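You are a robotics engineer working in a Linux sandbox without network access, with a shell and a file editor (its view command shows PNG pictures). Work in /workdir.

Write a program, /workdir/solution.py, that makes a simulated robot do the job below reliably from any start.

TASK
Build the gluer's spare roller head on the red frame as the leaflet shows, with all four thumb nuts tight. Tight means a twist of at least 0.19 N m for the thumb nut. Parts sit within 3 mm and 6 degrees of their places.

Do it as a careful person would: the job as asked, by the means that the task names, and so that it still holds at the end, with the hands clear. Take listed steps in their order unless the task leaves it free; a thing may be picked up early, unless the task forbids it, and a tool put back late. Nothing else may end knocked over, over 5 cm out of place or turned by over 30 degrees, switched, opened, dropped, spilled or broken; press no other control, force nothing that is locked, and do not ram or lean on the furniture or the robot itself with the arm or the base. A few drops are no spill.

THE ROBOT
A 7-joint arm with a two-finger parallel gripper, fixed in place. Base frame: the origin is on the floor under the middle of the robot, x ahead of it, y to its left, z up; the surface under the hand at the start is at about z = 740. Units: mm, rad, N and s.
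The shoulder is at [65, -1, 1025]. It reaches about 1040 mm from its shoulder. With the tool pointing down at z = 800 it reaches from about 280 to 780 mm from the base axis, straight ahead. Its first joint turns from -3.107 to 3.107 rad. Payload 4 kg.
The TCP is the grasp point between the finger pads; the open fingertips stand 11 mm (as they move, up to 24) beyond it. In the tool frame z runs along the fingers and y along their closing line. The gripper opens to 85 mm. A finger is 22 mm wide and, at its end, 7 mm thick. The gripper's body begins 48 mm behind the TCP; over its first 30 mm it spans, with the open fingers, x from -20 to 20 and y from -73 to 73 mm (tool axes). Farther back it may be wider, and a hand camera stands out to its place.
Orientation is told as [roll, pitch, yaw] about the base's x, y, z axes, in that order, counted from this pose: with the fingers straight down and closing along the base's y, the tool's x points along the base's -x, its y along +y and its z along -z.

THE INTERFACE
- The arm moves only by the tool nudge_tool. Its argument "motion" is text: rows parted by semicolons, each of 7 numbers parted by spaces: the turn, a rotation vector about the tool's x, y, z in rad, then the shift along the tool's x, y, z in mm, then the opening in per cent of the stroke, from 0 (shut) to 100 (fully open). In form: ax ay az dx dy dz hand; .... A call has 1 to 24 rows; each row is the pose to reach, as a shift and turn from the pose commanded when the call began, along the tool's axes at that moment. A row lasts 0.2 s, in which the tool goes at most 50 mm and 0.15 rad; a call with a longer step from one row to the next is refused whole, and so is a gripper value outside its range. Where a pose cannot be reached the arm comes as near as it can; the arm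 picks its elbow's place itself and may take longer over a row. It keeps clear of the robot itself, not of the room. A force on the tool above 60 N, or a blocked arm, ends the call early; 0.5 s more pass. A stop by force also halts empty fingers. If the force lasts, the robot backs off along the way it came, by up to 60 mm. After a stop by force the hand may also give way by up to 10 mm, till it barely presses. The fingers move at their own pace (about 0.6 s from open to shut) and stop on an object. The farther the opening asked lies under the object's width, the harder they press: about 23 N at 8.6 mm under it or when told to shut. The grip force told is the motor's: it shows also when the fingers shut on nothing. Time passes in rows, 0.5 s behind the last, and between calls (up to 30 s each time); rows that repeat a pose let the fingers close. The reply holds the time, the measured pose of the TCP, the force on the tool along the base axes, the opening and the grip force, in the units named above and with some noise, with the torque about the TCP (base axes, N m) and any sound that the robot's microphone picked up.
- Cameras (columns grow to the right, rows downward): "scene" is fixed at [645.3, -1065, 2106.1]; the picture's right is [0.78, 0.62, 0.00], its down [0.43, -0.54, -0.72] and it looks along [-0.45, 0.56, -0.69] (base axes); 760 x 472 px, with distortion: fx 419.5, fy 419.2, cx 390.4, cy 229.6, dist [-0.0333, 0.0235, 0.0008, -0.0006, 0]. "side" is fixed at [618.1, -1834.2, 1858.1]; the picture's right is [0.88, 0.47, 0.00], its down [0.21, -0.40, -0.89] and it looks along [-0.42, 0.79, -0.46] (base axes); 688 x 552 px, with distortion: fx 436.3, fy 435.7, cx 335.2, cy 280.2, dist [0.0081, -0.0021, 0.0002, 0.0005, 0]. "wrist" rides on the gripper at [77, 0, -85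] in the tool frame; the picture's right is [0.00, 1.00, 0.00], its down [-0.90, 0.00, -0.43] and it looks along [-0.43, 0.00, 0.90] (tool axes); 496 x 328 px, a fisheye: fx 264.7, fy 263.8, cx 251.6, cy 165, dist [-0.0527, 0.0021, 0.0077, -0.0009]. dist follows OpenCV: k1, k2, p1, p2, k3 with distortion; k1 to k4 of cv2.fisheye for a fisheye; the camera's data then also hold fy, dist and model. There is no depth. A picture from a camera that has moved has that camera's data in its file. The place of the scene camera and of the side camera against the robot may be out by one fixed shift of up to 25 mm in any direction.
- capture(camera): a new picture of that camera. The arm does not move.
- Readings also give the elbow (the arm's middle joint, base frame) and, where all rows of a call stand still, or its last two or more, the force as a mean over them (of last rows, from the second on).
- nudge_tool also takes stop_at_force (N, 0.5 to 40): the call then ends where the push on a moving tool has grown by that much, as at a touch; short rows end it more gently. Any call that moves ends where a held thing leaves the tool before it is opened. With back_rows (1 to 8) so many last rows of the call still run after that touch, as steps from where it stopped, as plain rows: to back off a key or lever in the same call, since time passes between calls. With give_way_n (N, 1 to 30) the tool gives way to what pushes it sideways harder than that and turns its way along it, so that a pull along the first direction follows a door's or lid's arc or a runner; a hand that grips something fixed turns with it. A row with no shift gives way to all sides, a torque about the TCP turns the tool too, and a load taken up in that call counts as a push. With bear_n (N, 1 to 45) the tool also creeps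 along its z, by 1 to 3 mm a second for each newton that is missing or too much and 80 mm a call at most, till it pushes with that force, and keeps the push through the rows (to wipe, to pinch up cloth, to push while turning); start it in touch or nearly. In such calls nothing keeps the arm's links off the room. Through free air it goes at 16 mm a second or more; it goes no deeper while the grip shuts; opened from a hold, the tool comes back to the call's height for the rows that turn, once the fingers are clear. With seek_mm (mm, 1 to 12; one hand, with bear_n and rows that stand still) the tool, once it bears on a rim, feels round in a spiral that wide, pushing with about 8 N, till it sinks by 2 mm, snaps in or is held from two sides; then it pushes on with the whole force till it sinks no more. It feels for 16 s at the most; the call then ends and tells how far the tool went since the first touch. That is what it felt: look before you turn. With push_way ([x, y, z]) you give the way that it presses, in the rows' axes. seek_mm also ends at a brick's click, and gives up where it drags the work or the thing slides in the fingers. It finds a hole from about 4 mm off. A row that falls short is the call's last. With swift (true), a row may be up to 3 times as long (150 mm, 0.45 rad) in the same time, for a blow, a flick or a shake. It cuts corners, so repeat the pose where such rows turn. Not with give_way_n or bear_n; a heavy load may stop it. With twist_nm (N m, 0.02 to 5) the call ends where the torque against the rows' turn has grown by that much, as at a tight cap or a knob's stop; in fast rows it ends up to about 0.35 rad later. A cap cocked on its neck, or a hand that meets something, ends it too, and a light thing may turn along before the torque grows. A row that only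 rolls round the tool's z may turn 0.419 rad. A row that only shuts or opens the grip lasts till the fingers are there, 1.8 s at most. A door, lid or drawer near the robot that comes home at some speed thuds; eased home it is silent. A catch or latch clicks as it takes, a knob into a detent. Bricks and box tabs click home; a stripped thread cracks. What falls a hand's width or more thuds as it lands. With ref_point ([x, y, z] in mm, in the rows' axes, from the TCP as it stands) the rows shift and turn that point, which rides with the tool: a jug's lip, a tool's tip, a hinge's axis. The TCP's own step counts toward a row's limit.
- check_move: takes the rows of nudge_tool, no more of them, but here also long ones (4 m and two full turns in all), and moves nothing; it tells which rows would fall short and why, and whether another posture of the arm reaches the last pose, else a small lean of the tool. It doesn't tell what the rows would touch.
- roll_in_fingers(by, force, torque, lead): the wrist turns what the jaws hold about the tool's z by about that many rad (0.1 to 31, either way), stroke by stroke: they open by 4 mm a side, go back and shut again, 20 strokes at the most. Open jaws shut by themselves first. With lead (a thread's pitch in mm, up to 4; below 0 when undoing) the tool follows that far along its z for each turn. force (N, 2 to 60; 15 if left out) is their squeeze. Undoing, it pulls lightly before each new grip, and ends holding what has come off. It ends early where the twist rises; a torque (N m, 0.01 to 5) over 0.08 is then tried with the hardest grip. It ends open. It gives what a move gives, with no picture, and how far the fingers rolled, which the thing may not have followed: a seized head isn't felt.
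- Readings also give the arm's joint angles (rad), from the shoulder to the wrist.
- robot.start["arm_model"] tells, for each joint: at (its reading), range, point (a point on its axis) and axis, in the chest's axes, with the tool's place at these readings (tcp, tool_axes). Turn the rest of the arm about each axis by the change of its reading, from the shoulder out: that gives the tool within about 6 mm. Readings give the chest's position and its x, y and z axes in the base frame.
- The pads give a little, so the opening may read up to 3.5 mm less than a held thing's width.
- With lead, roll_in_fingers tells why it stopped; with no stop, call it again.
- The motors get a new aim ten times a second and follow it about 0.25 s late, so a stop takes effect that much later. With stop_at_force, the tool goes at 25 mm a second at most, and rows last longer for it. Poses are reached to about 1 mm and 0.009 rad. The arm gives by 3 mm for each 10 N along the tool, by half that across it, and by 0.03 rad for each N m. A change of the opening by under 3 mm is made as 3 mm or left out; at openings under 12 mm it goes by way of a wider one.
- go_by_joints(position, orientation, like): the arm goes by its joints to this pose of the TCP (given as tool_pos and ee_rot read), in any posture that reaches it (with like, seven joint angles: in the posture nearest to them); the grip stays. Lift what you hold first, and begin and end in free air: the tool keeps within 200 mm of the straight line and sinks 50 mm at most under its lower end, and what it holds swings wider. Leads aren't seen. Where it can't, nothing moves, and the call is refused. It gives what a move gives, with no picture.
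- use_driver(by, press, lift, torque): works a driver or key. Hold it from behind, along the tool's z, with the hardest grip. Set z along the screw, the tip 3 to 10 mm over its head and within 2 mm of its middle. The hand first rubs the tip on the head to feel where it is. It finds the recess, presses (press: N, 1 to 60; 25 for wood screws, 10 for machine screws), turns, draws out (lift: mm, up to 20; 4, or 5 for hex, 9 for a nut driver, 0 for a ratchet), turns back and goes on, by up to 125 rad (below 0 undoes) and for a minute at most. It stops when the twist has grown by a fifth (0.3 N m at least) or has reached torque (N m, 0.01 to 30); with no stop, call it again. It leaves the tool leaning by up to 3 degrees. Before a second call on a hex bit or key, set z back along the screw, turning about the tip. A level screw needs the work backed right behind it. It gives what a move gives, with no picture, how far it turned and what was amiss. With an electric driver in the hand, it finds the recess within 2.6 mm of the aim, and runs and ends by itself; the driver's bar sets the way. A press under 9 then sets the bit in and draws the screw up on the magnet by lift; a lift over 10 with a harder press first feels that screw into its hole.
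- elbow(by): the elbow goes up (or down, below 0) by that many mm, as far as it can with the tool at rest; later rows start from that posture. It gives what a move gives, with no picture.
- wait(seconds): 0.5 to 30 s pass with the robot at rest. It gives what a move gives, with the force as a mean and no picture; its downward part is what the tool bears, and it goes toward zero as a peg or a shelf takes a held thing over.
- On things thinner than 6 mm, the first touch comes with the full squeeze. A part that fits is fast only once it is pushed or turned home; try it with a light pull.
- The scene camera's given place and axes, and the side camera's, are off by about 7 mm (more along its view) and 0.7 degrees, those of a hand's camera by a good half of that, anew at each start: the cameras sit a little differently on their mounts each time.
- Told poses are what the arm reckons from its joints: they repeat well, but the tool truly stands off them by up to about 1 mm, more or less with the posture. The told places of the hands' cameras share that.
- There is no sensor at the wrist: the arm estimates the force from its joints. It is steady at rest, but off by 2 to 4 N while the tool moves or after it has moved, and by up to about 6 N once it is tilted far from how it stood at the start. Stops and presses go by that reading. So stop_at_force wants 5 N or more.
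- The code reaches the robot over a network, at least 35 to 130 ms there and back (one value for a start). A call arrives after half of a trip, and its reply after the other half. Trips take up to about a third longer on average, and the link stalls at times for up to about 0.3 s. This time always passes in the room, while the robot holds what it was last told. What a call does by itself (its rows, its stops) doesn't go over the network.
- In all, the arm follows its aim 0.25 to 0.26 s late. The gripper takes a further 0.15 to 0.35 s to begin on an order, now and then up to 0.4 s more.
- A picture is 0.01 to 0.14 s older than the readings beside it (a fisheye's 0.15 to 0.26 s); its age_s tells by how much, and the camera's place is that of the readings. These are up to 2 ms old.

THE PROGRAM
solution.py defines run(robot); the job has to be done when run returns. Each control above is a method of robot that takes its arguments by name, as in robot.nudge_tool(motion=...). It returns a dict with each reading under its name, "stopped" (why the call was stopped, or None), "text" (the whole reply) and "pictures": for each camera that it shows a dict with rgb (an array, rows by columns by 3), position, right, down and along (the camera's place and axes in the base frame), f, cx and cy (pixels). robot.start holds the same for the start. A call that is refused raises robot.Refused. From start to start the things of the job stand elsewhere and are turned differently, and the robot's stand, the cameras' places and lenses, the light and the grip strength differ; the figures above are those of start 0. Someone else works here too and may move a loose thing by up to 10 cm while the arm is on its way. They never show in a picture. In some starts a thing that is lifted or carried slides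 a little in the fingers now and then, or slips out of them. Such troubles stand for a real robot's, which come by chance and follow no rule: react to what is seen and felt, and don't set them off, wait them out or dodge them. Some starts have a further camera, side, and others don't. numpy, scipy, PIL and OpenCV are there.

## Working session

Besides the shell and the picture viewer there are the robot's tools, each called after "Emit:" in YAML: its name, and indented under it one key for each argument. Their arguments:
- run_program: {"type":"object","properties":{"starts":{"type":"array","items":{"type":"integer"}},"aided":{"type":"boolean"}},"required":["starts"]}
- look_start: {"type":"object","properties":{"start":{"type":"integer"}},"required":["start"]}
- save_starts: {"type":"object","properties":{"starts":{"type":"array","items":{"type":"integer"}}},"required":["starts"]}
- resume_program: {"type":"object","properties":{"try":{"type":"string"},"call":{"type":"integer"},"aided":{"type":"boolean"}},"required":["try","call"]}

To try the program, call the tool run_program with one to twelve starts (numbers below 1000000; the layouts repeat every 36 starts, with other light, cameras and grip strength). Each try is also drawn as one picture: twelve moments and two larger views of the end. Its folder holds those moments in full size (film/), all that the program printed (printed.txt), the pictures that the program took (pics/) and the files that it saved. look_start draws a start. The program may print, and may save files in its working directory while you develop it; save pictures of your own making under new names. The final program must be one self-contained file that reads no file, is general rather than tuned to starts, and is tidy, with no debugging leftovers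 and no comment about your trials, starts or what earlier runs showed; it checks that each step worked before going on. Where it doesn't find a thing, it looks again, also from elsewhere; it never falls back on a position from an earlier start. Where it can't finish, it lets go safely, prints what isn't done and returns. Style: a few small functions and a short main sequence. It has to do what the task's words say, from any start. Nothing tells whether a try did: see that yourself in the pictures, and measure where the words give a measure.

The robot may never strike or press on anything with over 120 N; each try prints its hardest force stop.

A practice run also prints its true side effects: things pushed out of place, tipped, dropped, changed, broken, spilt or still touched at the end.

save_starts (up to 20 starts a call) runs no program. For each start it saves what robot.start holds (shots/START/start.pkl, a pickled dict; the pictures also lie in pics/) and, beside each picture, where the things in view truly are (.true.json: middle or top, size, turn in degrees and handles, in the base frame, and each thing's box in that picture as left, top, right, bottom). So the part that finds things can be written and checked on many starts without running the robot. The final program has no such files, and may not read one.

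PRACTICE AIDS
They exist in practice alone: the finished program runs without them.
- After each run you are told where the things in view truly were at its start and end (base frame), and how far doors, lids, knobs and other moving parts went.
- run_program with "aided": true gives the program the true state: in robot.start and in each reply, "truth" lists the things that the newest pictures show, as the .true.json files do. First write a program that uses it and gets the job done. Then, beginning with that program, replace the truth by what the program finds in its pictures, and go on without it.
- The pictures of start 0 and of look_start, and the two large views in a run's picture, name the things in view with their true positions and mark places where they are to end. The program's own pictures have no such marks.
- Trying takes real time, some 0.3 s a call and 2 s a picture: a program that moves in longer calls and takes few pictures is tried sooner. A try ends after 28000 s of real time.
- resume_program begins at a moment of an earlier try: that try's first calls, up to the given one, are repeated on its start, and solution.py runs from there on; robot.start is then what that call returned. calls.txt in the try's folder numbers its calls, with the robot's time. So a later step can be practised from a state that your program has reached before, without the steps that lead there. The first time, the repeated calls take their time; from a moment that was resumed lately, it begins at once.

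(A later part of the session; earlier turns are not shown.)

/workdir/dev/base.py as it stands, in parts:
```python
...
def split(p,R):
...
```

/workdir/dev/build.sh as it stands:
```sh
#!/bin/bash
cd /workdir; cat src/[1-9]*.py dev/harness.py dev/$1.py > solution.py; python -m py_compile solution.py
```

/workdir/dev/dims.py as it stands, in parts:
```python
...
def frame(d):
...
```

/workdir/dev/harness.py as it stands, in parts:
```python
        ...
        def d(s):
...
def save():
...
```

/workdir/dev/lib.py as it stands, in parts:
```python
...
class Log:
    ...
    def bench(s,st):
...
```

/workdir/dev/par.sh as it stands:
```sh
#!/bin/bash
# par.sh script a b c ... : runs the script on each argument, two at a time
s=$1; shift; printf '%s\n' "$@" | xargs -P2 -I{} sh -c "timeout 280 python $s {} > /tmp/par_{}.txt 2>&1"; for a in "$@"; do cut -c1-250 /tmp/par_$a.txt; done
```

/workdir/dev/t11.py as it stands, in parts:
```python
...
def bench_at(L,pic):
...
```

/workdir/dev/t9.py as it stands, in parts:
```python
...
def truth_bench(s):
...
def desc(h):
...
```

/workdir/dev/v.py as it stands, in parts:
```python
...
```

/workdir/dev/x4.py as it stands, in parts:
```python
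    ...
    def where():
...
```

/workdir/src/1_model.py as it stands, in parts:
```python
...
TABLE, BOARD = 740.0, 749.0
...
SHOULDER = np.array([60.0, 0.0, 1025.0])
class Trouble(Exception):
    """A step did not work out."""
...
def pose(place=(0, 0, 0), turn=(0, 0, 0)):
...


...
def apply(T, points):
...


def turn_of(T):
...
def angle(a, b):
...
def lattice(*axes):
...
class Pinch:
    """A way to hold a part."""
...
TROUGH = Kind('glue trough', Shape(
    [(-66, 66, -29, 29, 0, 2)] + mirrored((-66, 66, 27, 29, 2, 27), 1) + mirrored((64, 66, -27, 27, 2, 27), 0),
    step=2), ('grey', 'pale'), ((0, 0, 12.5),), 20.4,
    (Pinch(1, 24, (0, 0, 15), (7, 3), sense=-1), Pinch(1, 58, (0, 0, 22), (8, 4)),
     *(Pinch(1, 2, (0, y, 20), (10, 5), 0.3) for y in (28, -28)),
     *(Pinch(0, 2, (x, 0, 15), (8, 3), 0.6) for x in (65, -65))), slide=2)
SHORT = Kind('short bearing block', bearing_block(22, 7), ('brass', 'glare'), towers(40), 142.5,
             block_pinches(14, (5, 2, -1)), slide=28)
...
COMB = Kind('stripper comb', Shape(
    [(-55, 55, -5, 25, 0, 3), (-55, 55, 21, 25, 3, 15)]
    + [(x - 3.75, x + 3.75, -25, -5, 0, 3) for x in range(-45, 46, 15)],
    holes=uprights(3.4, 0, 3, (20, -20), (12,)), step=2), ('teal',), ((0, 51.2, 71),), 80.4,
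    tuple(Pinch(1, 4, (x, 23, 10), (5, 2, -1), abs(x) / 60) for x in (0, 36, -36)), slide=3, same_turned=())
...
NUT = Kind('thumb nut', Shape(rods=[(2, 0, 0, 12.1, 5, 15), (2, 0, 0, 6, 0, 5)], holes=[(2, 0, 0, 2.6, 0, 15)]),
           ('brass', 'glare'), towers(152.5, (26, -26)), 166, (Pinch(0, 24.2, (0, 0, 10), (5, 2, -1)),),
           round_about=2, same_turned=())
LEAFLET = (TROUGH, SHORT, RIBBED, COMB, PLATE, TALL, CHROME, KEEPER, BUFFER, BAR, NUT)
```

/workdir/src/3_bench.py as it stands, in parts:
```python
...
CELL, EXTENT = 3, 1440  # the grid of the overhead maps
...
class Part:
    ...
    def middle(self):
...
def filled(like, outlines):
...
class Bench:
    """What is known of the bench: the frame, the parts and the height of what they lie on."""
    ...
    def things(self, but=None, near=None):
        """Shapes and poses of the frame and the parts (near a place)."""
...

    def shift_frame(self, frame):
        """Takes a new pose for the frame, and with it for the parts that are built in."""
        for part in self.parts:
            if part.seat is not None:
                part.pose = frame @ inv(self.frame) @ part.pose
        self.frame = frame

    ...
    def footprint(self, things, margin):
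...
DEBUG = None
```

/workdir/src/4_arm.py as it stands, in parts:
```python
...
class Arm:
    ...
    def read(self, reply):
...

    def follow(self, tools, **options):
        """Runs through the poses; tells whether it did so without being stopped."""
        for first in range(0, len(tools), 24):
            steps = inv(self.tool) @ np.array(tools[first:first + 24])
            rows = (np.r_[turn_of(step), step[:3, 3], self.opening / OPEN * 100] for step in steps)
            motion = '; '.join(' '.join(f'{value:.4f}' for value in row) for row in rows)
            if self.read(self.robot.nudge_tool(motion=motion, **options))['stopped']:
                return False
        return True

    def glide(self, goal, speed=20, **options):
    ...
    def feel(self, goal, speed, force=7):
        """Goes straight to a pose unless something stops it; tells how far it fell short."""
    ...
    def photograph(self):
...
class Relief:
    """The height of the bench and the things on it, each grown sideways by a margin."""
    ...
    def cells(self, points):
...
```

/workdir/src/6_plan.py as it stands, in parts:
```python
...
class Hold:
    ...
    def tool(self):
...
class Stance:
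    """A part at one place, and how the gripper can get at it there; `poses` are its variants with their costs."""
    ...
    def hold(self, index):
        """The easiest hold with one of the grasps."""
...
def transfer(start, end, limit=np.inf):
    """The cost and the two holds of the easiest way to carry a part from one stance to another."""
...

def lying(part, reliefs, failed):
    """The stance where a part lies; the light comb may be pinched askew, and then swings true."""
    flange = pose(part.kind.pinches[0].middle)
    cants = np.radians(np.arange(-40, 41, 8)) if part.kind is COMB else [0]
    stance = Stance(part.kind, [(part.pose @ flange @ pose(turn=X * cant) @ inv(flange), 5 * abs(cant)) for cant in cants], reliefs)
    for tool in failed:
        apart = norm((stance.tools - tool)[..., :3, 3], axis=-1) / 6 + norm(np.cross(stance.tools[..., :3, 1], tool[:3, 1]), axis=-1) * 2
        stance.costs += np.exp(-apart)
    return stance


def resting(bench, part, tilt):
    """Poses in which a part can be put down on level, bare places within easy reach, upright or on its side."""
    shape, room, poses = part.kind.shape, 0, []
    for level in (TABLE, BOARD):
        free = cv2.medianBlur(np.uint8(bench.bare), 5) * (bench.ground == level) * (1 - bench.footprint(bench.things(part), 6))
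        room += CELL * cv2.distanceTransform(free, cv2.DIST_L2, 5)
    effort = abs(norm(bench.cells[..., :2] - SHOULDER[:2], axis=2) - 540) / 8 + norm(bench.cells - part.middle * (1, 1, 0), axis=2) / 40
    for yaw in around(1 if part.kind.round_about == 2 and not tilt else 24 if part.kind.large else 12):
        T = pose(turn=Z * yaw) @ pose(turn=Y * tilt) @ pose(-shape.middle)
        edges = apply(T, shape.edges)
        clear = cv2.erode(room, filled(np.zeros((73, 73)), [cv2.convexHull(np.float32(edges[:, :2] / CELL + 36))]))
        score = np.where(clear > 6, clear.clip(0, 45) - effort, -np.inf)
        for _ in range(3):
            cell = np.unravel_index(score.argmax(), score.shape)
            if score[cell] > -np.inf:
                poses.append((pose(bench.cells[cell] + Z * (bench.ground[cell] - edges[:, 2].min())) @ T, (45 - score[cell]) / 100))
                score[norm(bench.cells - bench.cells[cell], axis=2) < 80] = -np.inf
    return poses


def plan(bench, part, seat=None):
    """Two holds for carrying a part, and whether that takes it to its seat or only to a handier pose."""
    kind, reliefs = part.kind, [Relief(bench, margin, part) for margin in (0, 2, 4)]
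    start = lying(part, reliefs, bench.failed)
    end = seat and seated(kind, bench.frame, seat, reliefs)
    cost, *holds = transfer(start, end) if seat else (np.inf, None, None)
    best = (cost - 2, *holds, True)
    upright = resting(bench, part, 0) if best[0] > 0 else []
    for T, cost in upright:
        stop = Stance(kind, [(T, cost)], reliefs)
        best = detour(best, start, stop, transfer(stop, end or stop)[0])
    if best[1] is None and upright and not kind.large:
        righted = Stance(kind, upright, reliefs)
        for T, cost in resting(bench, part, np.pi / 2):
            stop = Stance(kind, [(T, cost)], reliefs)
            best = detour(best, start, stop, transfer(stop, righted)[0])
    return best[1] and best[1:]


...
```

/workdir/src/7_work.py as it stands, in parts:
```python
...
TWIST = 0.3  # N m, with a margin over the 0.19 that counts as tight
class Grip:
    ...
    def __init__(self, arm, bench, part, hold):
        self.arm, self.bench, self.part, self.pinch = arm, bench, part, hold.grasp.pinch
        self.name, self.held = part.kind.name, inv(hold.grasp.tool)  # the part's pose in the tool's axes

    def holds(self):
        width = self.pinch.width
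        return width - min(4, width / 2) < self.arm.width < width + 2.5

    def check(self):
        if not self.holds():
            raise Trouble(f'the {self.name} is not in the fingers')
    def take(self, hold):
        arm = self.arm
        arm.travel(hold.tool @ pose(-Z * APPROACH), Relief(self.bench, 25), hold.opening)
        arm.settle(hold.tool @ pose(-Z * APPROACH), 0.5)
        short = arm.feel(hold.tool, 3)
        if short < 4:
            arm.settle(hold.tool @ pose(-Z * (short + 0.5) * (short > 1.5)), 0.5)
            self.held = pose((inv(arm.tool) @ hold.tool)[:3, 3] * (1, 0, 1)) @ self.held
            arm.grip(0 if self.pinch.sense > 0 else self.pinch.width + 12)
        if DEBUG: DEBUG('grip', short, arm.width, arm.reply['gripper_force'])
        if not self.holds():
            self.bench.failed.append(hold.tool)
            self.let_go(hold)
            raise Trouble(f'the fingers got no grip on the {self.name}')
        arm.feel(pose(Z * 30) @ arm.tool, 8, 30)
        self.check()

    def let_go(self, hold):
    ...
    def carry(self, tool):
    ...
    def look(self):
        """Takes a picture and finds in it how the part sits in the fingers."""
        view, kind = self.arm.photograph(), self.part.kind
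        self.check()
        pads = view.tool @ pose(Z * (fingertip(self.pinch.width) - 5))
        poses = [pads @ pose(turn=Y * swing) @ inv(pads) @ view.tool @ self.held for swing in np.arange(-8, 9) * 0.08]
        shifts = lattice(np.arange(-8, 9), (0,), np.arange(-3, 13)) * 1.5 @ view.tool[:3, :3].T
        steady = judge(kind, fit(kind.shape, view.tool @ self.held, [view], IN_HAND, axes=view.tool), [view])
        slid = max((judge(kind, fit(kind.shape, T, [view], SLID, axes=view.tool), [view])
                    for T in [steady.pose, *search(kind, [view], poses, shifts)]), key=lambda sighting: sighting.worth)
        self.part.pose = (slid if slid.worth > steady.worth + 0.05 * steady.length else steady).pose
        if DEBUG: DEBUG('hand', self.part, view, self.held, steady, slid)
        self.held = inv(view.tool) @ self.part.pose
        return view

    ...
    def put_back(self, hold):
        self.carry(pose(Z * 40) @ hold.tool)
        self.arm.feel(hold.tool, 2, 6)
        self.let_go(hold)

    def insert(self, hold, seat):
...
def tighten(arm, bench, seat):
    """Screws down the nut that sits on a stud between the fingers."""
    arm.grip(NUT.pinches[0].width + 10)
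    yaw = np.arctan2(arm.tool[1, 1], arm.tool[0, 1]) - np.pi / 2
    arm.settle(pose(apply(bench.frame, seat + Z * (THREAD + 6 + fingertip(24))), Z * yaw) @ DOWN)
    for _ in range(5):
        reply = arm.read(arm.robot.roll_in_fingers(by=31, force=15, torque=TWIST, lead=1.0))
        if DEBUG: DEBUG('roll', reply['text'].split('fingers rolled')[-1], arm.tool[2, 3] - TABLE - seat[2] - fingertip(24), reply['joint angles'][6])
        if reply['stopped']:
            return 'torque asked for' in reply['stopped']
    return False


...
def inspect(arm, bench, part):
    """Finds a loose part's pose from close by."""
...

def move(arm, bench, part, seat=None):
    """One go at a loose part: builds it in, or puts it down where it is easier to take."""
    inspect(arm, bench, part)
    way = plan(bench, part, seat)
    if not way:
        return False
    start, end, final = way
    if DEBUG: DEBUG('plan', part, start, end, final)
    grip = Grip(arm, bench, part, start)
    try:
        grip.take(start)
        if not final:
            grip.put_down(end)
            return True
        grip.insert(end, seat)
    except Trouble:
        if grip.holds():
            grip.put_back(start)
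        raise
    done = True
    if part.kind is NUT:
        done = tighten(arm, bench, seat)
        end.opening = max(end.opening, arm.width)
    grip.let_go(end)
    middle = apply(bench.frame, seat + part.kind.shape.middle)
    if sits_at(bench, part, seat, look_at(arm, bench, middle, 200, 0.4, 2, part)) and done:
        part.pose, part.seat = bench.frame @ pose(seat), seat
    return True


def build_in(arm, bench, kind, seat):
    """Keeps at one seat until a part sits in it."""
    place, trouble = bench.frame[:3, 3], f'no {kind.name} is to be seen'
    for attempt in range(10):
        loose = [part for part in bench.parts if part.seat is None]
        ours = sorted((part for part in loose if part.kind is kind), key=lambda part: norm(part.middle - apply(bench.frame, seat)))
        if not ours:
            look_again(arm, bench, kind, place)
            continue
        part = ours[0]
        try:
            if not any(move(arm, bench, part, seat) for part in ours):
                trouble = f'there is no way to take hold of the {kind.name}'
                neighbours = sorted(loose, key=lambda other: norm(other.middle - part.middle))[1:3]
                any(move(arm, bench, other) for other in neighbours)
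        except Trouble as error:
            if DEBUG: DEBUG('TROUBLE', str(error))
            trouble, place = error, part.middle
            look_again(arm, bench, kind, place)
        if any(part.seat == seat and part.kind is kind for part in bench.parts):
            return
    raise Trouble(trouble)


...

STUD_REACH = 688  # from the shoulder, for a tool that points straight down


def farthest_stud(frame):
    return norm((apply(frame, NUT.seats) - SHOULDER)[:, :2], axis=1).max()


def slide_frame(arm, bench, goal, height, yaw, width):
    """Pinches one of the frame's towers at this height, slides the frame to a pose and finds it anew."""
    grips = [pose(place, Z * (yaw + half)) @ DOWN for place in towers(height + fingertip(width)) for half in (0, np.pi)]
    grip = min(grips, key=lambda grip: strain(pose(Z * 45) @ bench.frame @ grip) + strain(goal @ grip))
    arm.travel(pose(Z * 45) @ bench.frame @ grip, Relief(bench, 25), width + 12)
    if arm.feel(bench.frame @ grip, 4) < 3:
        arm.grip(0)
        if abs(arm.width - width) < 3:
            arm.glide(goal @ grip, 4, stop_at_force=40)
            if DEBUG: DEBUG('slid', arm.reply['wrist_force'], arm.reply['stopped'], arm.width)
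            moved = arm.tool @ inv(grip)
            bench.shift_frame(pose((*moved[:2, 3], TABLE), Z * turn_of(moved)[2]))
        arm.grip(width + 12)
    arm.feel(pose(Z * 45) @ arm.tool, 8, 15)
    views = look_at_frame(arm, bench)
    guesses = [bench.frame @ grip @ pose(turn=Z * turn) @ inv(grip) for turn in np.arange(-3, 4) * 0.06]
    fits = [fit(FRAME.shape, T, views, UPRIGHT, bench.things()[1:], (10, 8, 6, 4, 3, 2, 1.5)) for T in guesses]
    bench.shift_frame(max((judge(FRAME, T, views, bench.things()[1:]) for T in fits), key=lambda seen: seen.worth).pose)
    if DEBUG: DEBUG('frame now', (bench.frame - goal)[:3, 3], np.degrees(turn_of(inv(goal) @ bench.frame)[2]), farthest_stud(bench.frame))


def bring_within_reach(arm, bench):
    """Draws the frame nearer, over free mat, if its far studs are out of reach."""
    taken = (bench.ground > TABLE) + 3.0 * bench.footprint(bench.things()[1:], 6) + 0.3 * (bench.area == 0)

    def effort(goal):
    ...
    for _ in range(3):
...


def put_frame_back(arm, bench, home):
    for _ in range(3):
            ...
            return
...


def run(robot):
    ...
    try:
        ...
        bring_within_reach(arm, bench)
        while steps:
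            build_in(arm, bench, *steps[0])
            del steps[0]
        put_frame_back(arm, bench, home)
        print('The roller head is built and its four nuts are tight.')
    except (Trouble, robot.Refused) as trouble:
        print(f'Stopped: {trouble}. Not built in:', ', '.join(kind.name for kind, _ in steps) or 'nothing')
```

View /workdir/pics/a.png

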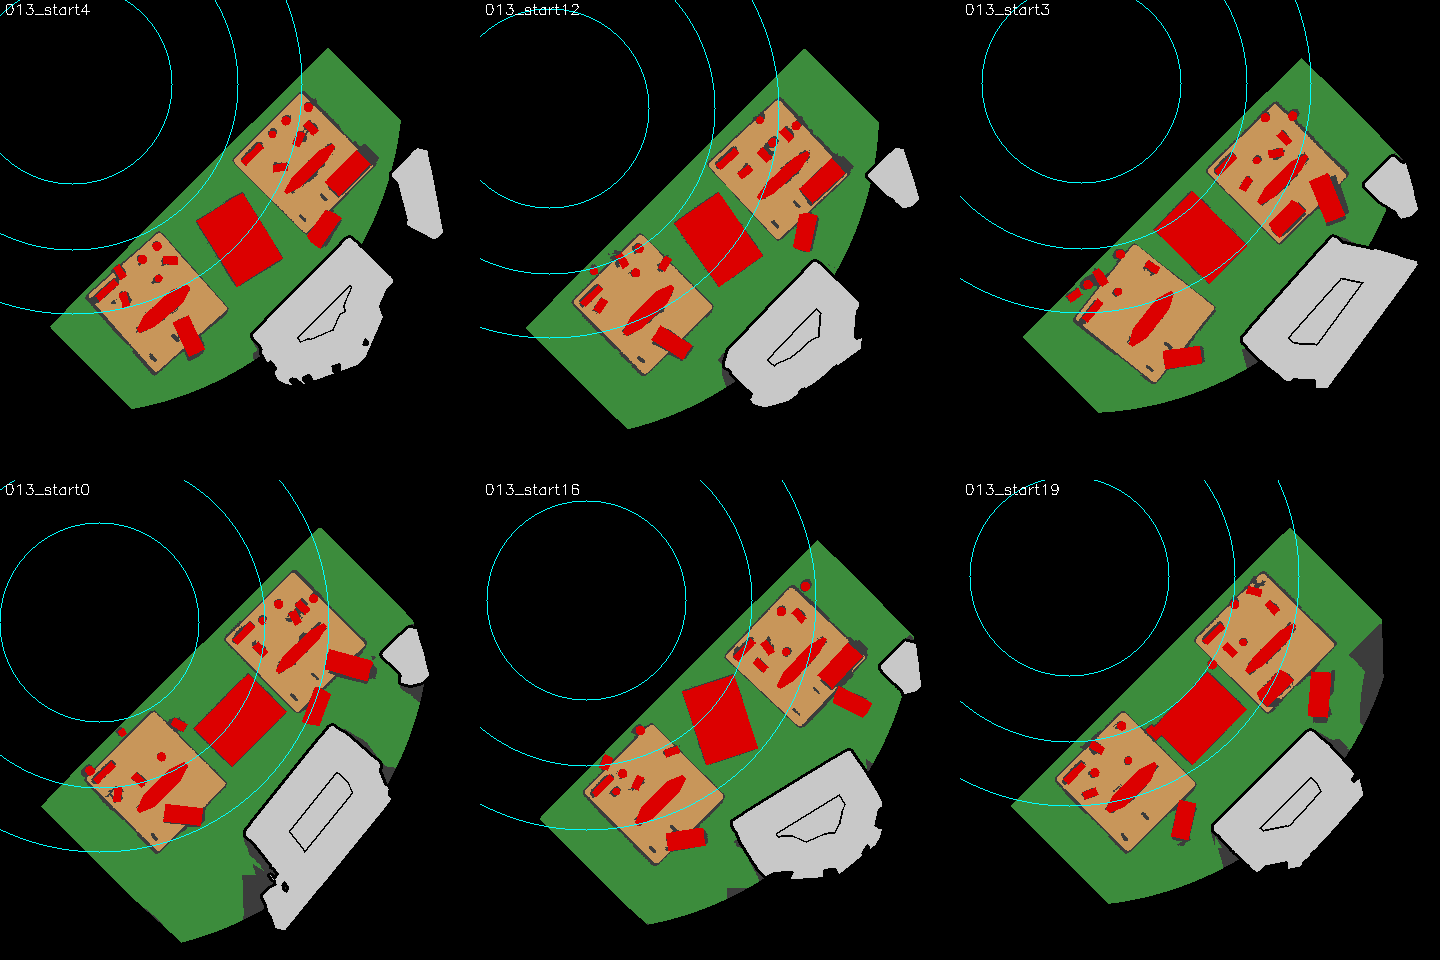

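```bash
cd /workdir && python - <<'EOF'
import re
def sub(f,a,b):
    s=open(f).read(); assert s.count(a)==1,(f,a,s.count(a)); open(f,'w').write(s.replace(a,b))
sub('src/1_model.py',"for x in (65, -65))), slide=2)","for x in (65, -65))), slide=6)")
sub('src/1_model.py',"Pinch(1, 24, (0, 0, 15), (7, 3), sense=-1)","Pinch(1, 24, (0, 0, 15), (5, 3), sense=-1)")
sub('src/4_arm.py',"""            if self.read(self.robot.nudge_tool(motion=motion, **options))['stopped']:
                return False
        return True
""","""            if self.call('nudge_tool', motion=motion, **options)['stopped']:
                return False
        return True
""")
sub('src/4_arm.py',"""    def follow(self, tools, **options):""","""    def call(self, control, **arguments):
        try:
            return self.read(getattr(self.robot, control)(**arguments))
        except self.robot.Refused as refusal:
            raise Trouble(f'the robot refused a move ({refusal})') from None

    def follow(self, tools, **options):""")
f='src/7_work.py'
sub(f,"""  # the part's pose in the tool's axes

    def holds(self):
        width = self.pinch.width
""","""  # the part's pose in the tool's axes
        self.in_sight = True

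    def holds(self):
        width = self.pinch.width
        if self.pinch.sense < 0:  # spread fingers bend, so their opening tells nothing
            return self.arm.opening > width and self.in_sight
""")
sub(f,"self.pinch.width + 12)\n        if DEBUG: DEBUG('grip'","self.pinch.width + 6)\n        if DEBUG: DEBUG('grip'")
sub(f,"""        view, kind = self.arm.photograph(), self.part.kind
        self.check()
""","""        view, kind = self.arm.photograph(), self.part.kind
""")
sub(f,"""        self.part.pose = (slid if slid.worth > steady.worth + 0.05 * steady.length else steady).pose
        if DEBUG: DEBUG('hand', self.part, view, self.held, steady, slid)
""","""        best = slid if slid.worth > steady.worth + 0.05 * steady.length else steady
        self.part.pose, self.in_sight = best.pose, best.edges > 0.35
        if DEBUG: DEBUG('hand', self.part, view, self.held, steady, slid)
        self.check()
""")
sub(f,"""        self.carry(pose(Z * 40) @ hold.tool)
        self.arm.feel(hold.tool, 2, 6)
        self.let_go(hold)
""","""        \"\"\"Sets the part down where it was taken or, failing that, where it is.\"\"\"
        try:
            self.carry(pose(Z * 40) @ hold.tool)
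        finally:
            if self.holds():
                self.arm.feel(pose(Z * (hold.tool - self.arm.tool)[2, 3]) @ self.arm.tool, 2, 6)
                self.let_go(hold)
""")
sub(f,"reply = arm.read(arm.robot.roll_in_fingers(by=31, force=15, torque=TWIST, lead=1.0))","reply = arm.call('roll_in_fingers', by=31, force=15, torque=TWIST, lead=1.0)")
sub(f,'''def move(arm, bench, part, seat=None):
    """One go at a loose part: builds it in, or puts it down where it is easier to take."""
    inspect(arm, bench, part)
    way = plan(bench, part, seat)
''','''def move(arm, bench, part, seat=None):
    """One go at a loose part: builds it in, or puts it down where it is easier to take or out of the way."""
    inspect(arm, bench, part)
    way = plan(bench, part, seat)
''')
sub(f,"""                neighbours = sorted(loose, key=lambda other: norm(other.middle - part.middle))[1:3]
                any(move(arm, bench, other) for other in neighbours)
""","""                gaps = {other: gap_between(part, other) for other in loose if other is not part}
                if not any(move(arm, bench, other) for other in sorted(gaps, key=gaps.get) if gaps[other] < 45):
                    break
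""")
sub(f,'''def build_in(arm''','''def gap_between(one, other):
    a, b = (apply(part.pose, part.kind.shape.edges[::5]) for part in (one, other))
    return norm(a[:, None] - b, axis=2).min()


def build_in(arm''')
sub(f,'''def farthest_stud(frame):
    return norm((apply(frame, NUT.seats) - SHOULDER)[:, :2], axis=1).max()
''','''def farthest(frame, seats):
    return norm((apply(frame, seats) - SHOULDER)[:, :2], axis=1).max()
''')
sub(f,"farthest_stud(bench.frame))\n","farthest(bench.frame, NUT.seats))\n")
s=open(f).read(); a=s.index('def bring_within_reach'); b=s.index('def put_frame_back')
s=s[:a]+'''def nearer(bench, seats):
    """A pose for the frame that has the seats within reach, and free mat on the way there."""
    taken = (bench.ground > TABLE) + 3.0 * bench.footprint(bench.loose(), 6) + 0.3 * (bench.area == 0)

    def effort(goal):
        corners = np.vstack([apply(T, lattice((-117, 117), (-82, 82), (0,))) for T in (bench.frame, goal)])
        swept = filled(taken, [cv2.convexHull(np.float32((corners[:, :2] - bench.corner) / CELL - 0.5))])
        return norm((goal - bench.frame)[:3, 3]) + (swept * taken).sum()
    goals = [pose(shift) @ bench.frame for shift in lattice(*[np.arange(-150, 151, 6)] * 2, (0,))]
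    return min((goal for goal in goals if 10 < REACH - farthest(goal, seats) < 22), key=effort)


def bring_within_reach(arm, bench, seats):
    for _ in range(3):
        if farthest(bench.frame, seats) > REACH:
            bench.bare |= bench.footprint(bench.things()[:1], 6) > 0
            slide_frame(arm, bench, nearer(bench, seats), 122, 0, 70)


'''+s[b:]
s=s.replace("STUD_REACH = 688","REACH = 688")
s=s.replace("""        bring_within_reach(arm, bench)
        while steps:
""","""        while steps:
            if steps[0][0] in (TROUGH, SHORT):
                bring_within_reach(arm, bench, TROUGH.seats if steps[0][0] is TROUGH else NUT.seats)
""").replace("except (Trouble, robot.Refused) as trouble","except Trouble as trouble")
open(f,'w').write(s)
sub('src/3_bench.py','''    def shift_frame(self''','''    def loose(self):
        return [(part.kind.shape, part.pose) for part in self.parts if part.seat is None]

    def shift_frame(self''')
f='src/6_plan.py'
sub(f,'''def resting(bench, part, tilt):
    """Poses in which a part can be put down on level, bare places within easy reach, upright or on its side."""''','''def resting(bench, part, tilt, away=0):
    """Poses for putting a part down on level, bare places, upright or on its side, at least `away` from where it is."""''')
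sub(f,"""    effort = abs(norm(bench.cells[..., :2] - SHOULDER[:2], axis=2) - 540) / 8 + norm(bench.cells - part.middle * (1, 1, 0), axis=2) / 40
""","""    distance = norm(bench.cells - part.middle * (1, 1, 0), axis=2)
    effort = abs(norm(bench.cells[..., :2] - SHOULDER[:2], axis=2) - 540) / 8 + distance / 40
""")
sub(f,"np.where(clear > 6, clear","np.where((clear > 6) & (distance >= away), clear")
sub(f,"upright = resting(bench, part, 0) if best[0] > 0 else []","away = 0 if seat else 150\n    upright = resting(bench, part, 0, away) if best[0] > 0 else []")
sub(f,"resting(bench, part, np.pi / 2):","resting(bench, part, np.pi / 2, away):")
EOF
cat > dev/t14.py <<'EOF'
# offline planning on the survey state of a run
from t11 import *
from t9 import desc
L=Log(sys.argv[1]); B=bench_at(L,15); t0=time.time(); out=[]
for k in LEAFLET:
    for seat in k.seats:
        if k in (TROUGH,SHORT):
            se=TROUGH.seats if k is TROUGH else NUT.seats
            if farthest(B.frame,se)>REACH:
                B.bare|=B.footprint(B.things()[:1],6)>0; g=nearer(B,se); out.append(f'pull {np.round((g-B.frame)[:2,3])}'); B.shift_frame(g)
        p=sorted([p for p in B.parts if p.kind is k and p.seat is None],key=lambda p:norm(p.middle-apply(B.frame,seat)))[0]
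        msg=''; n=0; r=norm(p.middle[:2]-SHOULDER[:2]); t=np.degrees(angle(p.pose[:3,2],Z))
        for n in range(4):
            try: h1,h2,done=plan(B,p,seat)
            except TypeError: msg+=' NONE'; n=9; break
            msg+=f' [{desc(h1)} cant{np.degrees(norm(turn_of(inv(h1.pose)@p.pose))) if k is COMB else 0:.0f} > {desc(h2)}]'; p.pose=h2.pose
            if done: msg+=f' rise{h2.pose[2,3]-740-seat[2]:.0f}'; break
            msg+=str(np.round(p.pose[:2,3]))
        if n or h1.cost>.8 or h2.cost>1.7: out.append(f'{k.name[:6]} r{r:.0f} t{t:.0f}'+msg)
        p.pose=B.frame@pose(seat); p.seat=seat
print(sys.argv[1],f'{time.time()-t0:.0f}s',*out,sep='\n  ')
EOF
dev/par.sh dev/t14.py 013_start4 013_start12 013_start14 013_start3
```

```text
013_start4
  16s
  glue t r865 t2 [w2 o16 lean28 c0.3 cant0 > w2 o16 lean30 c0.8][380. 441.] [w24 o10 lean0 c0.0 cant0 > w24 o16 lean0 c0.5] rise-0
  pull [-66. -66.]
  stripp r866 t12 NONE
  feed p r829 t1 [w50 o64 lean20 c0.1 cant0 > w50 o64 lean20 c0.6][101. 747.] [w4 o18 lean10 c0.1 cant0 > w4 o12 lean10 c0.2] rise0
013_start12
  18s
  glue t r846 t2 [w2 o16 lean28 c0.3 cant0 > w2 o16 lean30 c0.7][118. 683.] [w24 o10 lean0 c0.0 cant0 > w24 o16 lean0 c0.5] rise-0
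  pull [-48. -24.]
  stripp r851 t16 [w4 o11 lean26 c4.1 cant40 > w4 o12 lean10 c0.0] rise0
  feed p r791 t15 [w50 o64 lean15 c0.1 cant0 > w50 o64 lean30 c0.7][112. 677.] [w4 o18 lean0 c0.0 cant0 > w4 o12 lean0 c0.3] rise-0
  thumb  r742 t2 [w24 o38 lean17 c0.1 cant0 > w24 o38 lean15 c0.4][280. 551.] [w24 o38 lean0 c0.0 cant0 > w24 o32 lean0 c0.7] rise6
013_start14
  35s
  glue t r758 t10 [w2 o16 lean11 c0.0 cant0 > w2 o16 lean20 c0.4][ 749. -157.] [w24 o10 lean0 c0.1 cant0 > w24 o16 lean0 c0.5] rise0
  short  r463 t1 [w41 o55 lean1 c0.0 cant0 > w41 o55 lean0 c0.1][ -7. 536.] [w21 o35 lean0 c0.0 cant0 > w21 o29 lean0 c0.5] rise0
  bridge r452 t11 NONE
  thumb  r584 t52 [w24 o38 lean52 c1.1 cant0 > w24 o32 lean0 c0.7] rise6
013_start3
  15s
  glue t r811 t6 [w2 o16 lean26 c0.3 cant0 > w2 o16 lean30 c0.7][747.  37.] [w24 o10 lean0 c0.0 cant0 > w24 o16 lean0 c0.5] rise0
  stripp r735 t0 [w4 o18 lean8 c0.9 cant8 > w4 o12 lean0 c0.1] rise0
  feed p r875 t8 [w4 o18 lean35 c0.4 cant0 > w4 o18 lean40 c1.0][225. 595.] [w4 o18 lean10 c0.1 cant0 > w4 o12 lean10 c0.2] rise0
```

```bash
cd /workdir && python dev/v.py 013_start4 0.9 3 43 44 45 && cat > dev/t15.py <<'EOF'
from t11 import *
for s in range(20):
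    try:
        from t9 import truth_bench
        T=truth_bench(s)
    except Exception as e: print(s,e); continue
    o=[]
    for t in T:
        if any(k in t['name'] for k in ('comb','plate','trough','frame')):
            c=np.array(t['centre']); d=c[:2]-SHOULDER[:2]; az=np.degrees(np.arctan2(d[1],d[0]))
            o.append(f"{t['name'].split()[-1]} r{norm(d):.0f} rel{(t['yaw']-az+180)%360-180:.0f} t{t['tilt']} z{c[2]:.0f}")
    print(s,' | '.join(sorted(o)))
EOF
python dev/t15.py
```

```text
0 comb r698 rel89 t7 z753 | frame r512 rel-80 t0 z823 | plate r625 rel119 t8 z764 | trough r755 rel-174 t7 z762
1 comb r777 rel-73 t15 z755 | frame r543 rel-167 t0 z823 | plate r787 rel-124 t8 z753 | trough r846 rel-102 t7 z761
2 comb r654 rel-153 t6 z753 | frame r403 rel97 t0 z823 | plate r629 rel-151 t0 z756 | trough r686 rel-28 t0 z762
3 comb r734 rel-78 t0 z765 | frame r583 rel-8 t0 z823 | plate r875 rel102 t8 z755 | trough r811 rel-137 t7 z762
4 comb r865 rel-85 t13 z753 | frame r681 rel-165 t0 z823 | plate r829 rel-0 t0 z756 | trough r865 rel-63 t0 z762
5 comb r778 rel-121 t6 z753 | frame r524 rel179 t0 z823 | plate r761 rel-111 t19 z760 | trough r777 rel-59 t0 z762
6 comb r668 rel-59 t0 z765 | frame r458 rel8 t0 z823 | plate r632 rel-154 t8 z756 | trough r762 rel-55 t0 z753
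7 comb r751 rel-74 t11 z752 | frame r438 rel-176 t0 z823 | plate r631 rel125 t8 z756 | trough r779 rel-156 t0 z762
8 comb r844 rel-88 t0 z747 | frame r567 rel170 t0 z823 | plate r769 rel-138 t7 z754 | trough r803 rel-57 t0 z762
9 comb r660 rel112 t6 z763 | frame r505 rel-160 t0 z823 | plate r671 rel58 t7 z752 | trough r722 rel-52 t0 z762
10 comb r657 rel13 t12 z762 | frame r540 rel-1 t0 z823 | plate r720 rel126 t0 z756 | trough r732 rel28 t0 z762
11 comb r759 rel89 t5 z752 | frame r555 rel-90 t0 z823 | plate r652 rel-31 t0 z756 | trough r762 rel-54 t0 z762
12 comb r849 rel-104 t16 z754 | frame r639 rel17 t0 z823 | plate r790 rel151 t15 z762 | trough r844 rel-58 t0 z762
13 comb r728 rel-142 t13 z758 | frame r479 rel-6 t0 z823 | plate r817 rel-88 t0 z747 | trough r791 rel-155 t4 z758
14 comb r655 rel142 t6 z763 | frame r490 rel20 t0 z823 | plate r701 rel32 t7 z753 | trough r758 rel106 t9 z761
15 comb r727 rel122 t22 z765 | frame r549 rel-175 t0 z823 | plate r910 rel141 t0 z747 | trough r797 rel-64 t0 z762
16 comb r853 rel-174 t0 z747 | frame r538 rel30 t0 z823 | plate r776 rel-76 t14 z758 | trough r786 rel-61 t0 z762
17 comb r748 rel136 t8 z754 | frame r563 rel167 t0 z823 | plate r807 rel167 t13 z761 | trough r823 rel10 t4 z758
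18 comb r717 rel-11 t11 z759 | frame r499 rel-84 t0 z823 | plate r656 rel-30 t0 z756 | trough r751 rel149 t0 z762
19 comb r698 rel-74 t0 z765 | frame r579 rel-94 t0 z823 | plate r807 rel37 t5 z752 | trough r828 rel69 t0 z753
```

View /workdir/pics/a.png

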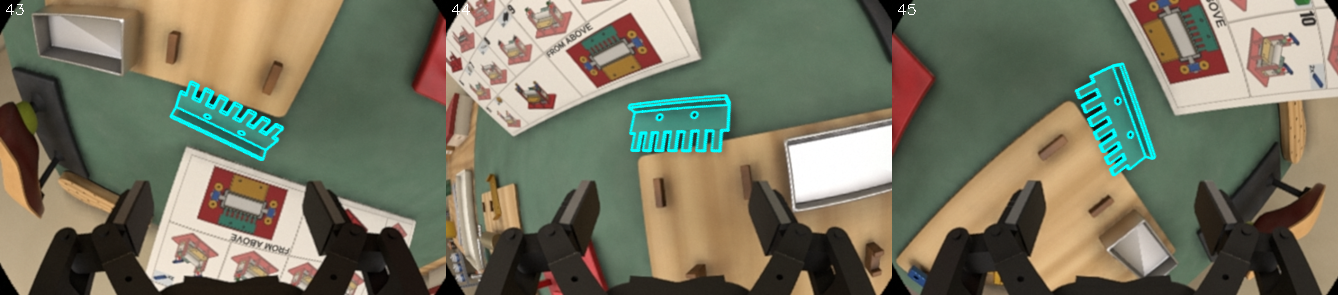

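```bash
cd /workdir && cat > dev/t16.py <<'EOF'
from t11 import *
L=Log(sys.argv[1]); B=bench_at(L,15)
p=[p for p in B.parts if p.kind is COMB][0]
R=[Relief(B,m,p) for m in (0,2,4)]
for pin in COMB.pinches:
  fl=pose(pin.middle); o=[]
  for yaw in range(-70,71,10):
    S=Stance(COMB,[(p.pose@fl@pose(turn=Z*np.radians(yaw))@inv(fl),0)],R,(50,))
    h=min((S.hold(i) for i,g in enumerate(S.grasps) if g.pinch is pin),key=lambda h:h.cost+h.grasp.cost)
    if h.pose is not None: o.append(f'{yaw}: lean{np.degrees(angle(h.tool[:3,2],-Z)):.0f} c{h.cost+h.grasp.cost:.1f}')
  print(sys.argv[1],pin.middle,o)
EOF
dev/par.sh dev/t16.py 013_start4 013_start12 013_start3 013_start11
```

```text
013_start4 (0, 23, 10) ['-70: lean39 c1.4', '60: lean40 c1.4', '70: lean39 c1.2']
013_start4 (36, 23, 10) ['60: lean40 c2.0', '70: lean39 c1.8']
013_start4 (-36, 23, 10) ['-70: lean39 c1.9', '60: lean40 c2.0', '70: lean39 c1.8']
013_start12 (0, 23, 10) ['-70: lean36 c1.1', '-60: lean37 c1.2', '-50: lean39 c1.5']
013_start12 (36, 23, 10) ['-60: lean37 c2.3', '-50: lean39 c2.1', '70: lean36 c2.0']
013_start12 (-36, 23, 10) ['-70: lean36 c1.7', '-60: lean37 c1.8', '-50: lean39 c2.1']
013_start3 (0, 23, 10) ['-70: lean10 c0.4', '-60: lean10 c0.5', '-50: lean20 c0.5', '-40: lean20 c0.6', '-30: lean30 c1.1', '10: lean30 c1.0', '20: lean20 c0.5', '30: lean20 c0.5', '40: lean10 c0.4', '50: lean10 c0.4', '60: lean10 c0.3', '70: lean10 
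013_start3 (36, 23, 10) ['-70: lean10 c1.1', '-60: lean20 c1.1', '-50: lean20 c1.1', '-40: lean30 c1.5', '10: lean30 c1.6', '20: lean20 c1.2', '30: lean20 c1.1', '40: lean20 c1.1', '50: lean10 c1.0', '60: lean10 c1.0', '70: lean10 c1.0']
013_start3 (-36, 23, 10) ['-70: lean10 c0.9', '-60: lean10 c1.0', '-50: lean10 c1.1', '-40: lean20 c1.1', '-30: lean20 c1.3', '10: lean30 c1.6', '20: lean20 c1.1', '30: lean10 c1.1', '40: lean10 c1.0', '50: lean10 c0.9', '60: lean10 c0.9', '70: lean1
013_start11 (0, 23, 10) ['-70: lean8 c0.3', '-60: lean7 c0.3', '-50: lean6 c0.3', '-40: lean6 c0.3', '-30: lean5 c0.4', '-20: lean15 c0.6', '20: lean24 c0.7', '30: lean14 c0.6', '40: lean14 c0.5', '50: lean13 c0.4', '60: lean12 c0.3', '70: lean12 c0.
013_start11 (36, 23, 10) ['-70: lean8 c0.9', '-60: lean7 c0.9', '-50: lean6 c0.9', '-40: lean6 c0.9', '-30: lean5 c1.0', '-20: lean15 c1.2', '-10: lean25 c1.5', '20: lean34 c1.8', '30: lean24 c1.3', '40: lean14 c1.1', '50: lean13 c1.0', '60: lean12 c
013_start11 (-36, 23, 10) ['-70: lean8 c0.9', '-60: lean7 c0.9', '-50: lean6 c0.9', '-40: lean6 c0.9', '-30: lean5 c1.0', '-20: lean15 c1.1', '20: lean24 c1.3', '30: lean14 c1.1', '40: lean14 c1.0', '50: lean13 c0.9', '60: lean12 c0.9', '70: lean12 c
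```

```bash
cd /workdir && python - <<'EOF'
def sub(f,a,b):
    s=open(f).read(); assert s.count(a)==1,(f,a,s.count(a)); open(f,'w').write(s.replace(a,b))
f='src/6_plan.py'
s=open(f).read(); a=s.index('def lying('); b=s.index('    for tool in failed:')
s=s[:a]+'''def lying(part, reliefs, failed):
    """The stance where a part lies. The light comb may be pinched askew: it swings true as the fingers shut."""
    kind, flange = part.kind, pose(part.kind.pinches[0].middle)

    def askew(axis, degrees):
        return [(part.pose @ flange @ pose(turn=axis * turn) @ inv(flange), 5 * abs(turn)) for turn in np.radians(degrees)]
    stance = Stance(kind, askew(X, range(-20, 21, 5) if kind is COMB else [0]), reliefs)
    if kind is COMB and not transfer(stance, stance)[1]:
        stance = Stance(kind, askew(Z, range(-70, 71, 5)), reliefs, (70,))
        stance.costs[[grasp.pinch is not kind.pinches[0] for grasp in stance.grasps]] = np.inf
'''+s[b:]
open(f,'w').write(s)
sub('src/7_work.py',"lattice(np.arange(-8, 9), (0,)","lattice(np.arange(-14, 15), (0,)")
EOF
cat > dev/mkres.py <<'EOF'
# mkres.py RUN PIC [extra.py] : writes dev/rs.py, which restores the state noted at picture count PIC; prints the call to resume at
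from t11 import *
import base64,zlib
run,pic=sys.argv[1],int(sys.argv[2]); L=Log(run)
st=[n for n in L.notes if n[1]=='state' and n[0]<=pic][-1]; m=[n for n in L.notes if n[1]=='maps' and n[0]<=pic][-1]
home=[n for n in L.notes if n[1]=='state'][0][2][0]
blob=base64.b64encode(zlib.compress(pickle.dumps((st[2],m[2:7],L.d['mount'],L.d['gains'],home)))).decode()
open('dev/rs.py','w').write(f'''
import base64 as _b64, zlib as _zl
def survey(arm):
    st, m, arm.mount, arm.gains, home = _pk.loads(_zl.decompress(_b64.b64decode("{blob}")))
    K = {{k.name: k for k in LEAFLET}}; B = Bench(m[0] + EXTENT // 2); B.frame = st[0]
    B.parts = [Part(K[n], T, seat) for n, T, seat in st[1]]
    B.ground, B.bare, B.area, B.boards = m[1] + 740., m[2], m[3], m[4]; B.home = home
    return B
'''+(open(f'dev/{sys.argv[3]}.py').read() if len(sys.argv)>3 else ''))
caps=[l.split()[0] for l in open(f'runs/{run}/calls.txt') if 'capture' in l]
print('state of picture',st[0],'call',caps[st[0]-1])
EOF
cat > dev/x5.py <<'EOF'
_grip=Arm.grip
def _g(self,o):
    if o==0: self.photograph()
    _grip(self,o)
    if o==0: self.photograph()
Arm.grip=_g
def run(robot):
    try:
        arm=Arm(robot); bench=survey(arm); DEBUG('state',bench)
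        build_in(arm,bench,COMB,COMB.seats[0])
    finally: save()
EOF
python dev/mkres.py 013_start4 15 x5 && dev/build.sh rs
```

```text
state of picture 15 call 51
```

Emit:
resume_program:
  try: "013_start4"
  call: 51

```text
start 4: the program ran to its end; ended at 239 s after 93 calls; force stops 0; side effects: none; picture: runs/017_start4/film.png
truly, at the start (base frame, mm): roller frame middle [559.0, 464.0, 823.0], turned -122.0 degrees; glue trough middle [883.0, 265.0, 762.0], turned -45.0 degrees; short bearing block middle [351.0, 526.0, 760.0], turned 91.0 degrees; tall bearing block middle [213.0, 643.0, 773.0], turned -16.0 degrees; keeper block middle [200.0, 561.0, 759.0], turned -36.0 degrees; green buffer middle [316.0, 580.0, 758.0], turned -177.0 degrees; bridge bar middle [162.0, 617.0, 763.0], turned 48.0 degrees; short bearing block middle [681.0, 248.0, 760.0], turned 82.0 degrees; tall bearing block middle [736.0, 162.0, 773.0], turned -157.0 degrees; keeper block middle [773.0, 129.0, 759.0], turned -45.0 degrees; green buffer middle [658.0, 148.0, 758.0], turned -45.0 degrees; bridge bar middle [598.0, 209.0, 763.0], turned 45.0 degrees; ribbed glue roller middle [330.0, 671.0, 775.0], turned -42.0 degrees; chrome roller middle [769.0, 252.0, 775.0], turned -45.0 degrees; brass feed plate middle [406.0, 753.0, 756.0], turned 65.0 degrees; stripper comb middle [811.0, 430.0, 753.0], turned -55.0 degrees
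truly, at the end (base frame, mm): roller frame middle [559.0, 464.0, 823.0], turned -122.0 degrees; glue trough middle [883.0, 265.0, 762.0], turned -45.0 degrees; short bearing block middle [351.0, 526.0, 760.0], turned 91.0 degrees; tall bearing block middle [213.0, 643.0, 773.0], turned -16.0 degrees; keeper block middle [200.0, 561.0, 759.0], turned -36.0 degrees; green buffer middle [316.0, 580.0, 758.0], turned -177.0 degrees; bridge bar middle [162.0, 617.0, 763.0], turned 48.0 degrees; short bearing block middle [681.0, 248.0, 760.0], turned 82.0 degrees; tall bearing block middle [736.0, 162.0, 773.0], turned -157.0 degrees; keeper block middle [773.0, 129.0, 759.0], turned -45.0 degrees; green buffer middle [658.0, 148.0, 758.0], turned -45.0 degrees; bridge bar middle [597.0, 209.0, 763.0], turned 45.0 degrees; ribbed glue roller middle [330.0, 671.0, 775.0], turned -42.0 degrees; chrome roller middle [769.0, 252.0, 775.0], turned -45.0 degrees; brass feed plate middle [406.0, 753.0, 756.0], turned 65.0 degrees; stripper comb middle [602.0, 437.0, 818.0], turned -122.0 degrees
```

```bash
cd /workdir && cat runs/017_start4/log.txt | cut -c1-200
```

```text
p0 state missing []
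p3 == stripper comb [811. 430. 753.] tilt 13 merit 0.65 t 102.5
p3 plan w4 o74 lean39 c5.9 > w4 o18 lean50 c1.1 at [497. 303. 740.] tip [ 5. 23. 13.] False
p5 grip 0.78 4.9 18.8
p6 hand [ 1.5 -0.1  0.1 -1.3 -2.  -0.2] e0.37 SLID [-12.5   0.6  19.4  -0.7  16.7   0.7] e0.63
p9 == stripper comb [497. 303. 748.] tilt 0 merit 0.74 t 169.0
p9 plan w4 o18 lean10 c0.1 > w4 o12 lean10 c0.1 at [603. 438. 811.] tip [-0. 23.  8.] True
p11 grip 0.36 4.1 19.2
p12 hand [ 0.5  0.5 -0.2  0.  -1.1 -0.1] e0.72
p12 frame [ 0.2 -0.3 -0.6 -0.1 -0.   0.1] e0.59 l1731
p13 hand [-0.1 -0.1  0.2 -0.5  0.4 -0.1] e0.75
p13 frame [-0.2  0.5  0.5  0.1  0.1 -0. ] e0.59 l2688
p13 lowered 1.27 13.4
p15 check shift 0.7 tilt 0.2 [ 0.3 -0.3  0.6] e0.74 l2576
```

```bash
cd /workdir && python dev/v.py 017_start4 0.9 3 3r 4r 5 11 12 14
```

```text
(no output)
```

View /workdir/pics/a.png

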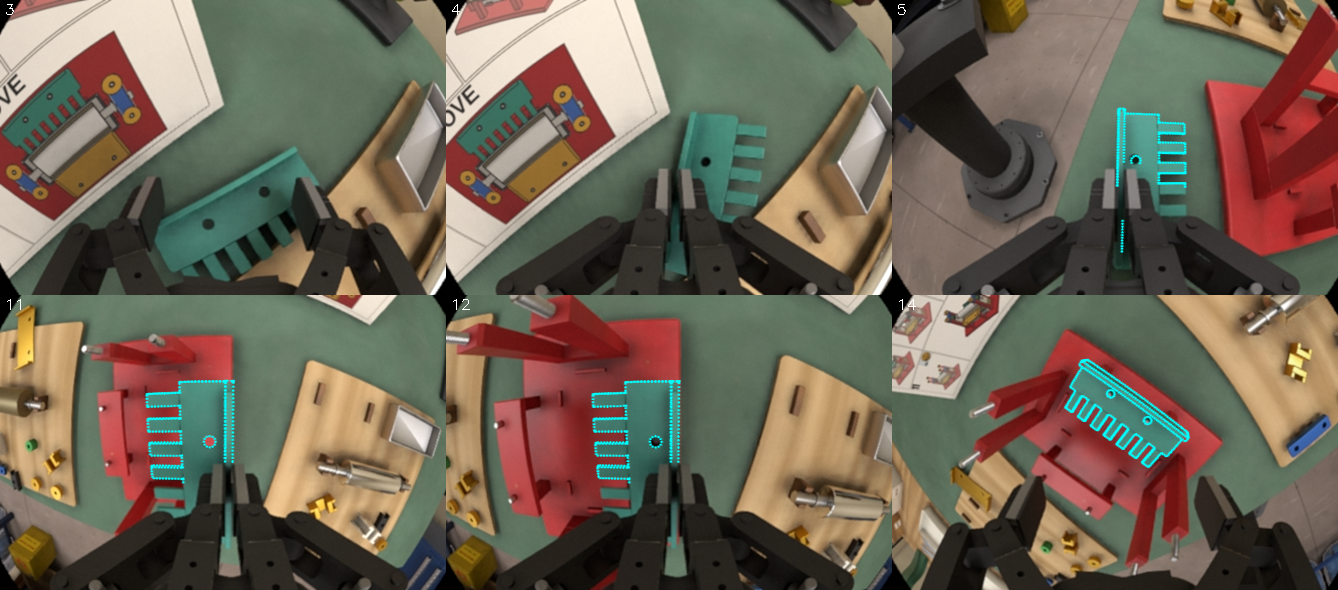

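```bash
cd /workdir && dev/build.sh none
```

```text
(no output)
```

Emit:
run_program:
  starts: [0,1,3,4,8,11,12,13,14,15,16,19]

```text
start 0: the simulator could not run this start; take another

start 1: the simulator could not run this start; take another

start 3: the simulator could not run this start; take another

start 4: the simulator could not run this start; take another

start 8: the simulator could not run this start; take another

start 11: the simulator could not run this start; take another

start 12: the simulator could not run this start; take another

start 13: the simulator could not run this start; take another

start 14: the simulator could not run this start; take another

start 15: the simulator could not run this start; take another

start 16: the simulator could not run this start; take another

start 19: the simulator could not run this start; take another
```

```bash
cd /workdir && ls runs | tail -15; ls -la runs/018_start0 2>/dev/null; tail -5 runs/018_start0/log.txt 2>/dev/null; df -h /workdir /tmp | cat; du -sh runs
```

```text
015_start0
016_start0
017_start4
018_start0
018_start1
018_start11
018_start12
018_start13
018_start14
018_start15
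018_start16
018_start19
018_start3
018_start4
018_start8
total 92
drwxr-xr-x  4 agent agent  4096 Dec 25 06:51 .
drwxr-xr-x 55 agent agent  4096 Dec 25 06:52 ..
drwxr-xr-x  2 agent agent  4096 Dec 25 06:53 .link
drwxr-xr-x  2 agent agent  4096 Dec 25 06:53 pics
-rw-r--r--  1 agent agent     0 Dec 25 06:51 printed.txt
-rw-r--r--  1 agent agent 77748 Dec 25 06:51 solution.py
Filesystem      Size  Used Avail Use% Mounted on
/dev/vda        252G  2.7G   79G   4% /
/dev/vda        252G  2.7G   79G   4% /
1.2G	runs
```

```bash
cd /workdir && free -m; nproc; for d in runs/018_*; do echo $d $(ls $d/pics | wc -l) $(ls -t --time-style=full-iso -l $d/pics | sed -n 2p | awk '{print $7}') $(cat $d/printed.txt | wc -c) $(ls $d | tr '\n' ' '); done; ps aux --sort=-rss | head -8 | cut -c1-170; cat /sys/fs/cgroup/memory.max /sys/fs/cgroup/memory.peak /sys/fs/cgroup/memory.events 2>/dev/null; dmesg 2>/dev/null | tail -5
```

```text
               total        used        free      shared  buff/cache   available
Mem:            3984         325        3708          13         149        3659
Swap:              0           0           0
2
runs/018_start0 36 00:00:00.000000000 0 pics printed.txt solution.py
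runs/018_start1 36 00:00:00.000000000 0 log.txt pics printed.txt solution.py
runs/018_start11 36 00:00:00.000000000 0 log.txt pics printed.txt solution.py
runs/018_start12 36 00:00:00.000000000 0 log.txt pics printed.txt solution.py
runs/018_start13 36 00:00:00.000000000 0 log.txt pics printed.txt solution.py
runs/018_start14 36 00:00:00.000000000 0 log.txt pics printed.txt solution.py
runs/018_start15 36 00:00:00.000000000 0 pics printed.txt solution.py
runs/018_start16 36 00:00:00.000000000 0 pics printed.txt solution.py
runs/018_start19 36 00:00:00.000000000 0 log.txt pics printed.txt solution.py
runs/018_start3 36 00:00:00.000000000 0 pics printed.txt solution.py
runs/018_start4 36 00:00:00.000000000 0 log.txt pics printed.txt solution.py
runs/018_start8 36 00:00:00.000000000 0 log.txt pics printed.txt solution.py
USER       PID %CPU %MEM    VSZ   RSS TTY      STAT START   TIME COMMAND
root         1  0.4  0.3  65572 13312 ?        S<Ll 03:02   1:08 /process_api --firecracker-init --addr 0.0.0.0:2024 --max-ws-buffer-size 32768 --block-local-connections 
agent    11168  0.0  0.1   7112  4236 ?        R    07:28   0:00 ps aux --sort=-rss
agent      444  0.0  0.0   6104  3572 ?        Ss   03:02   0:00 bash /dev/fd/3
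agent    11170  0.0  0.0   7696  3416 ?        S    07:28   0:00 cut -c1-170
agent    11007  0.0  0.0   6104  3316 ?        S    07:28   0:00 bash /dev/fd/3
agent    11169  0.0  0.0   7696  3268 ?        S    07:28   0:00 head -8
```

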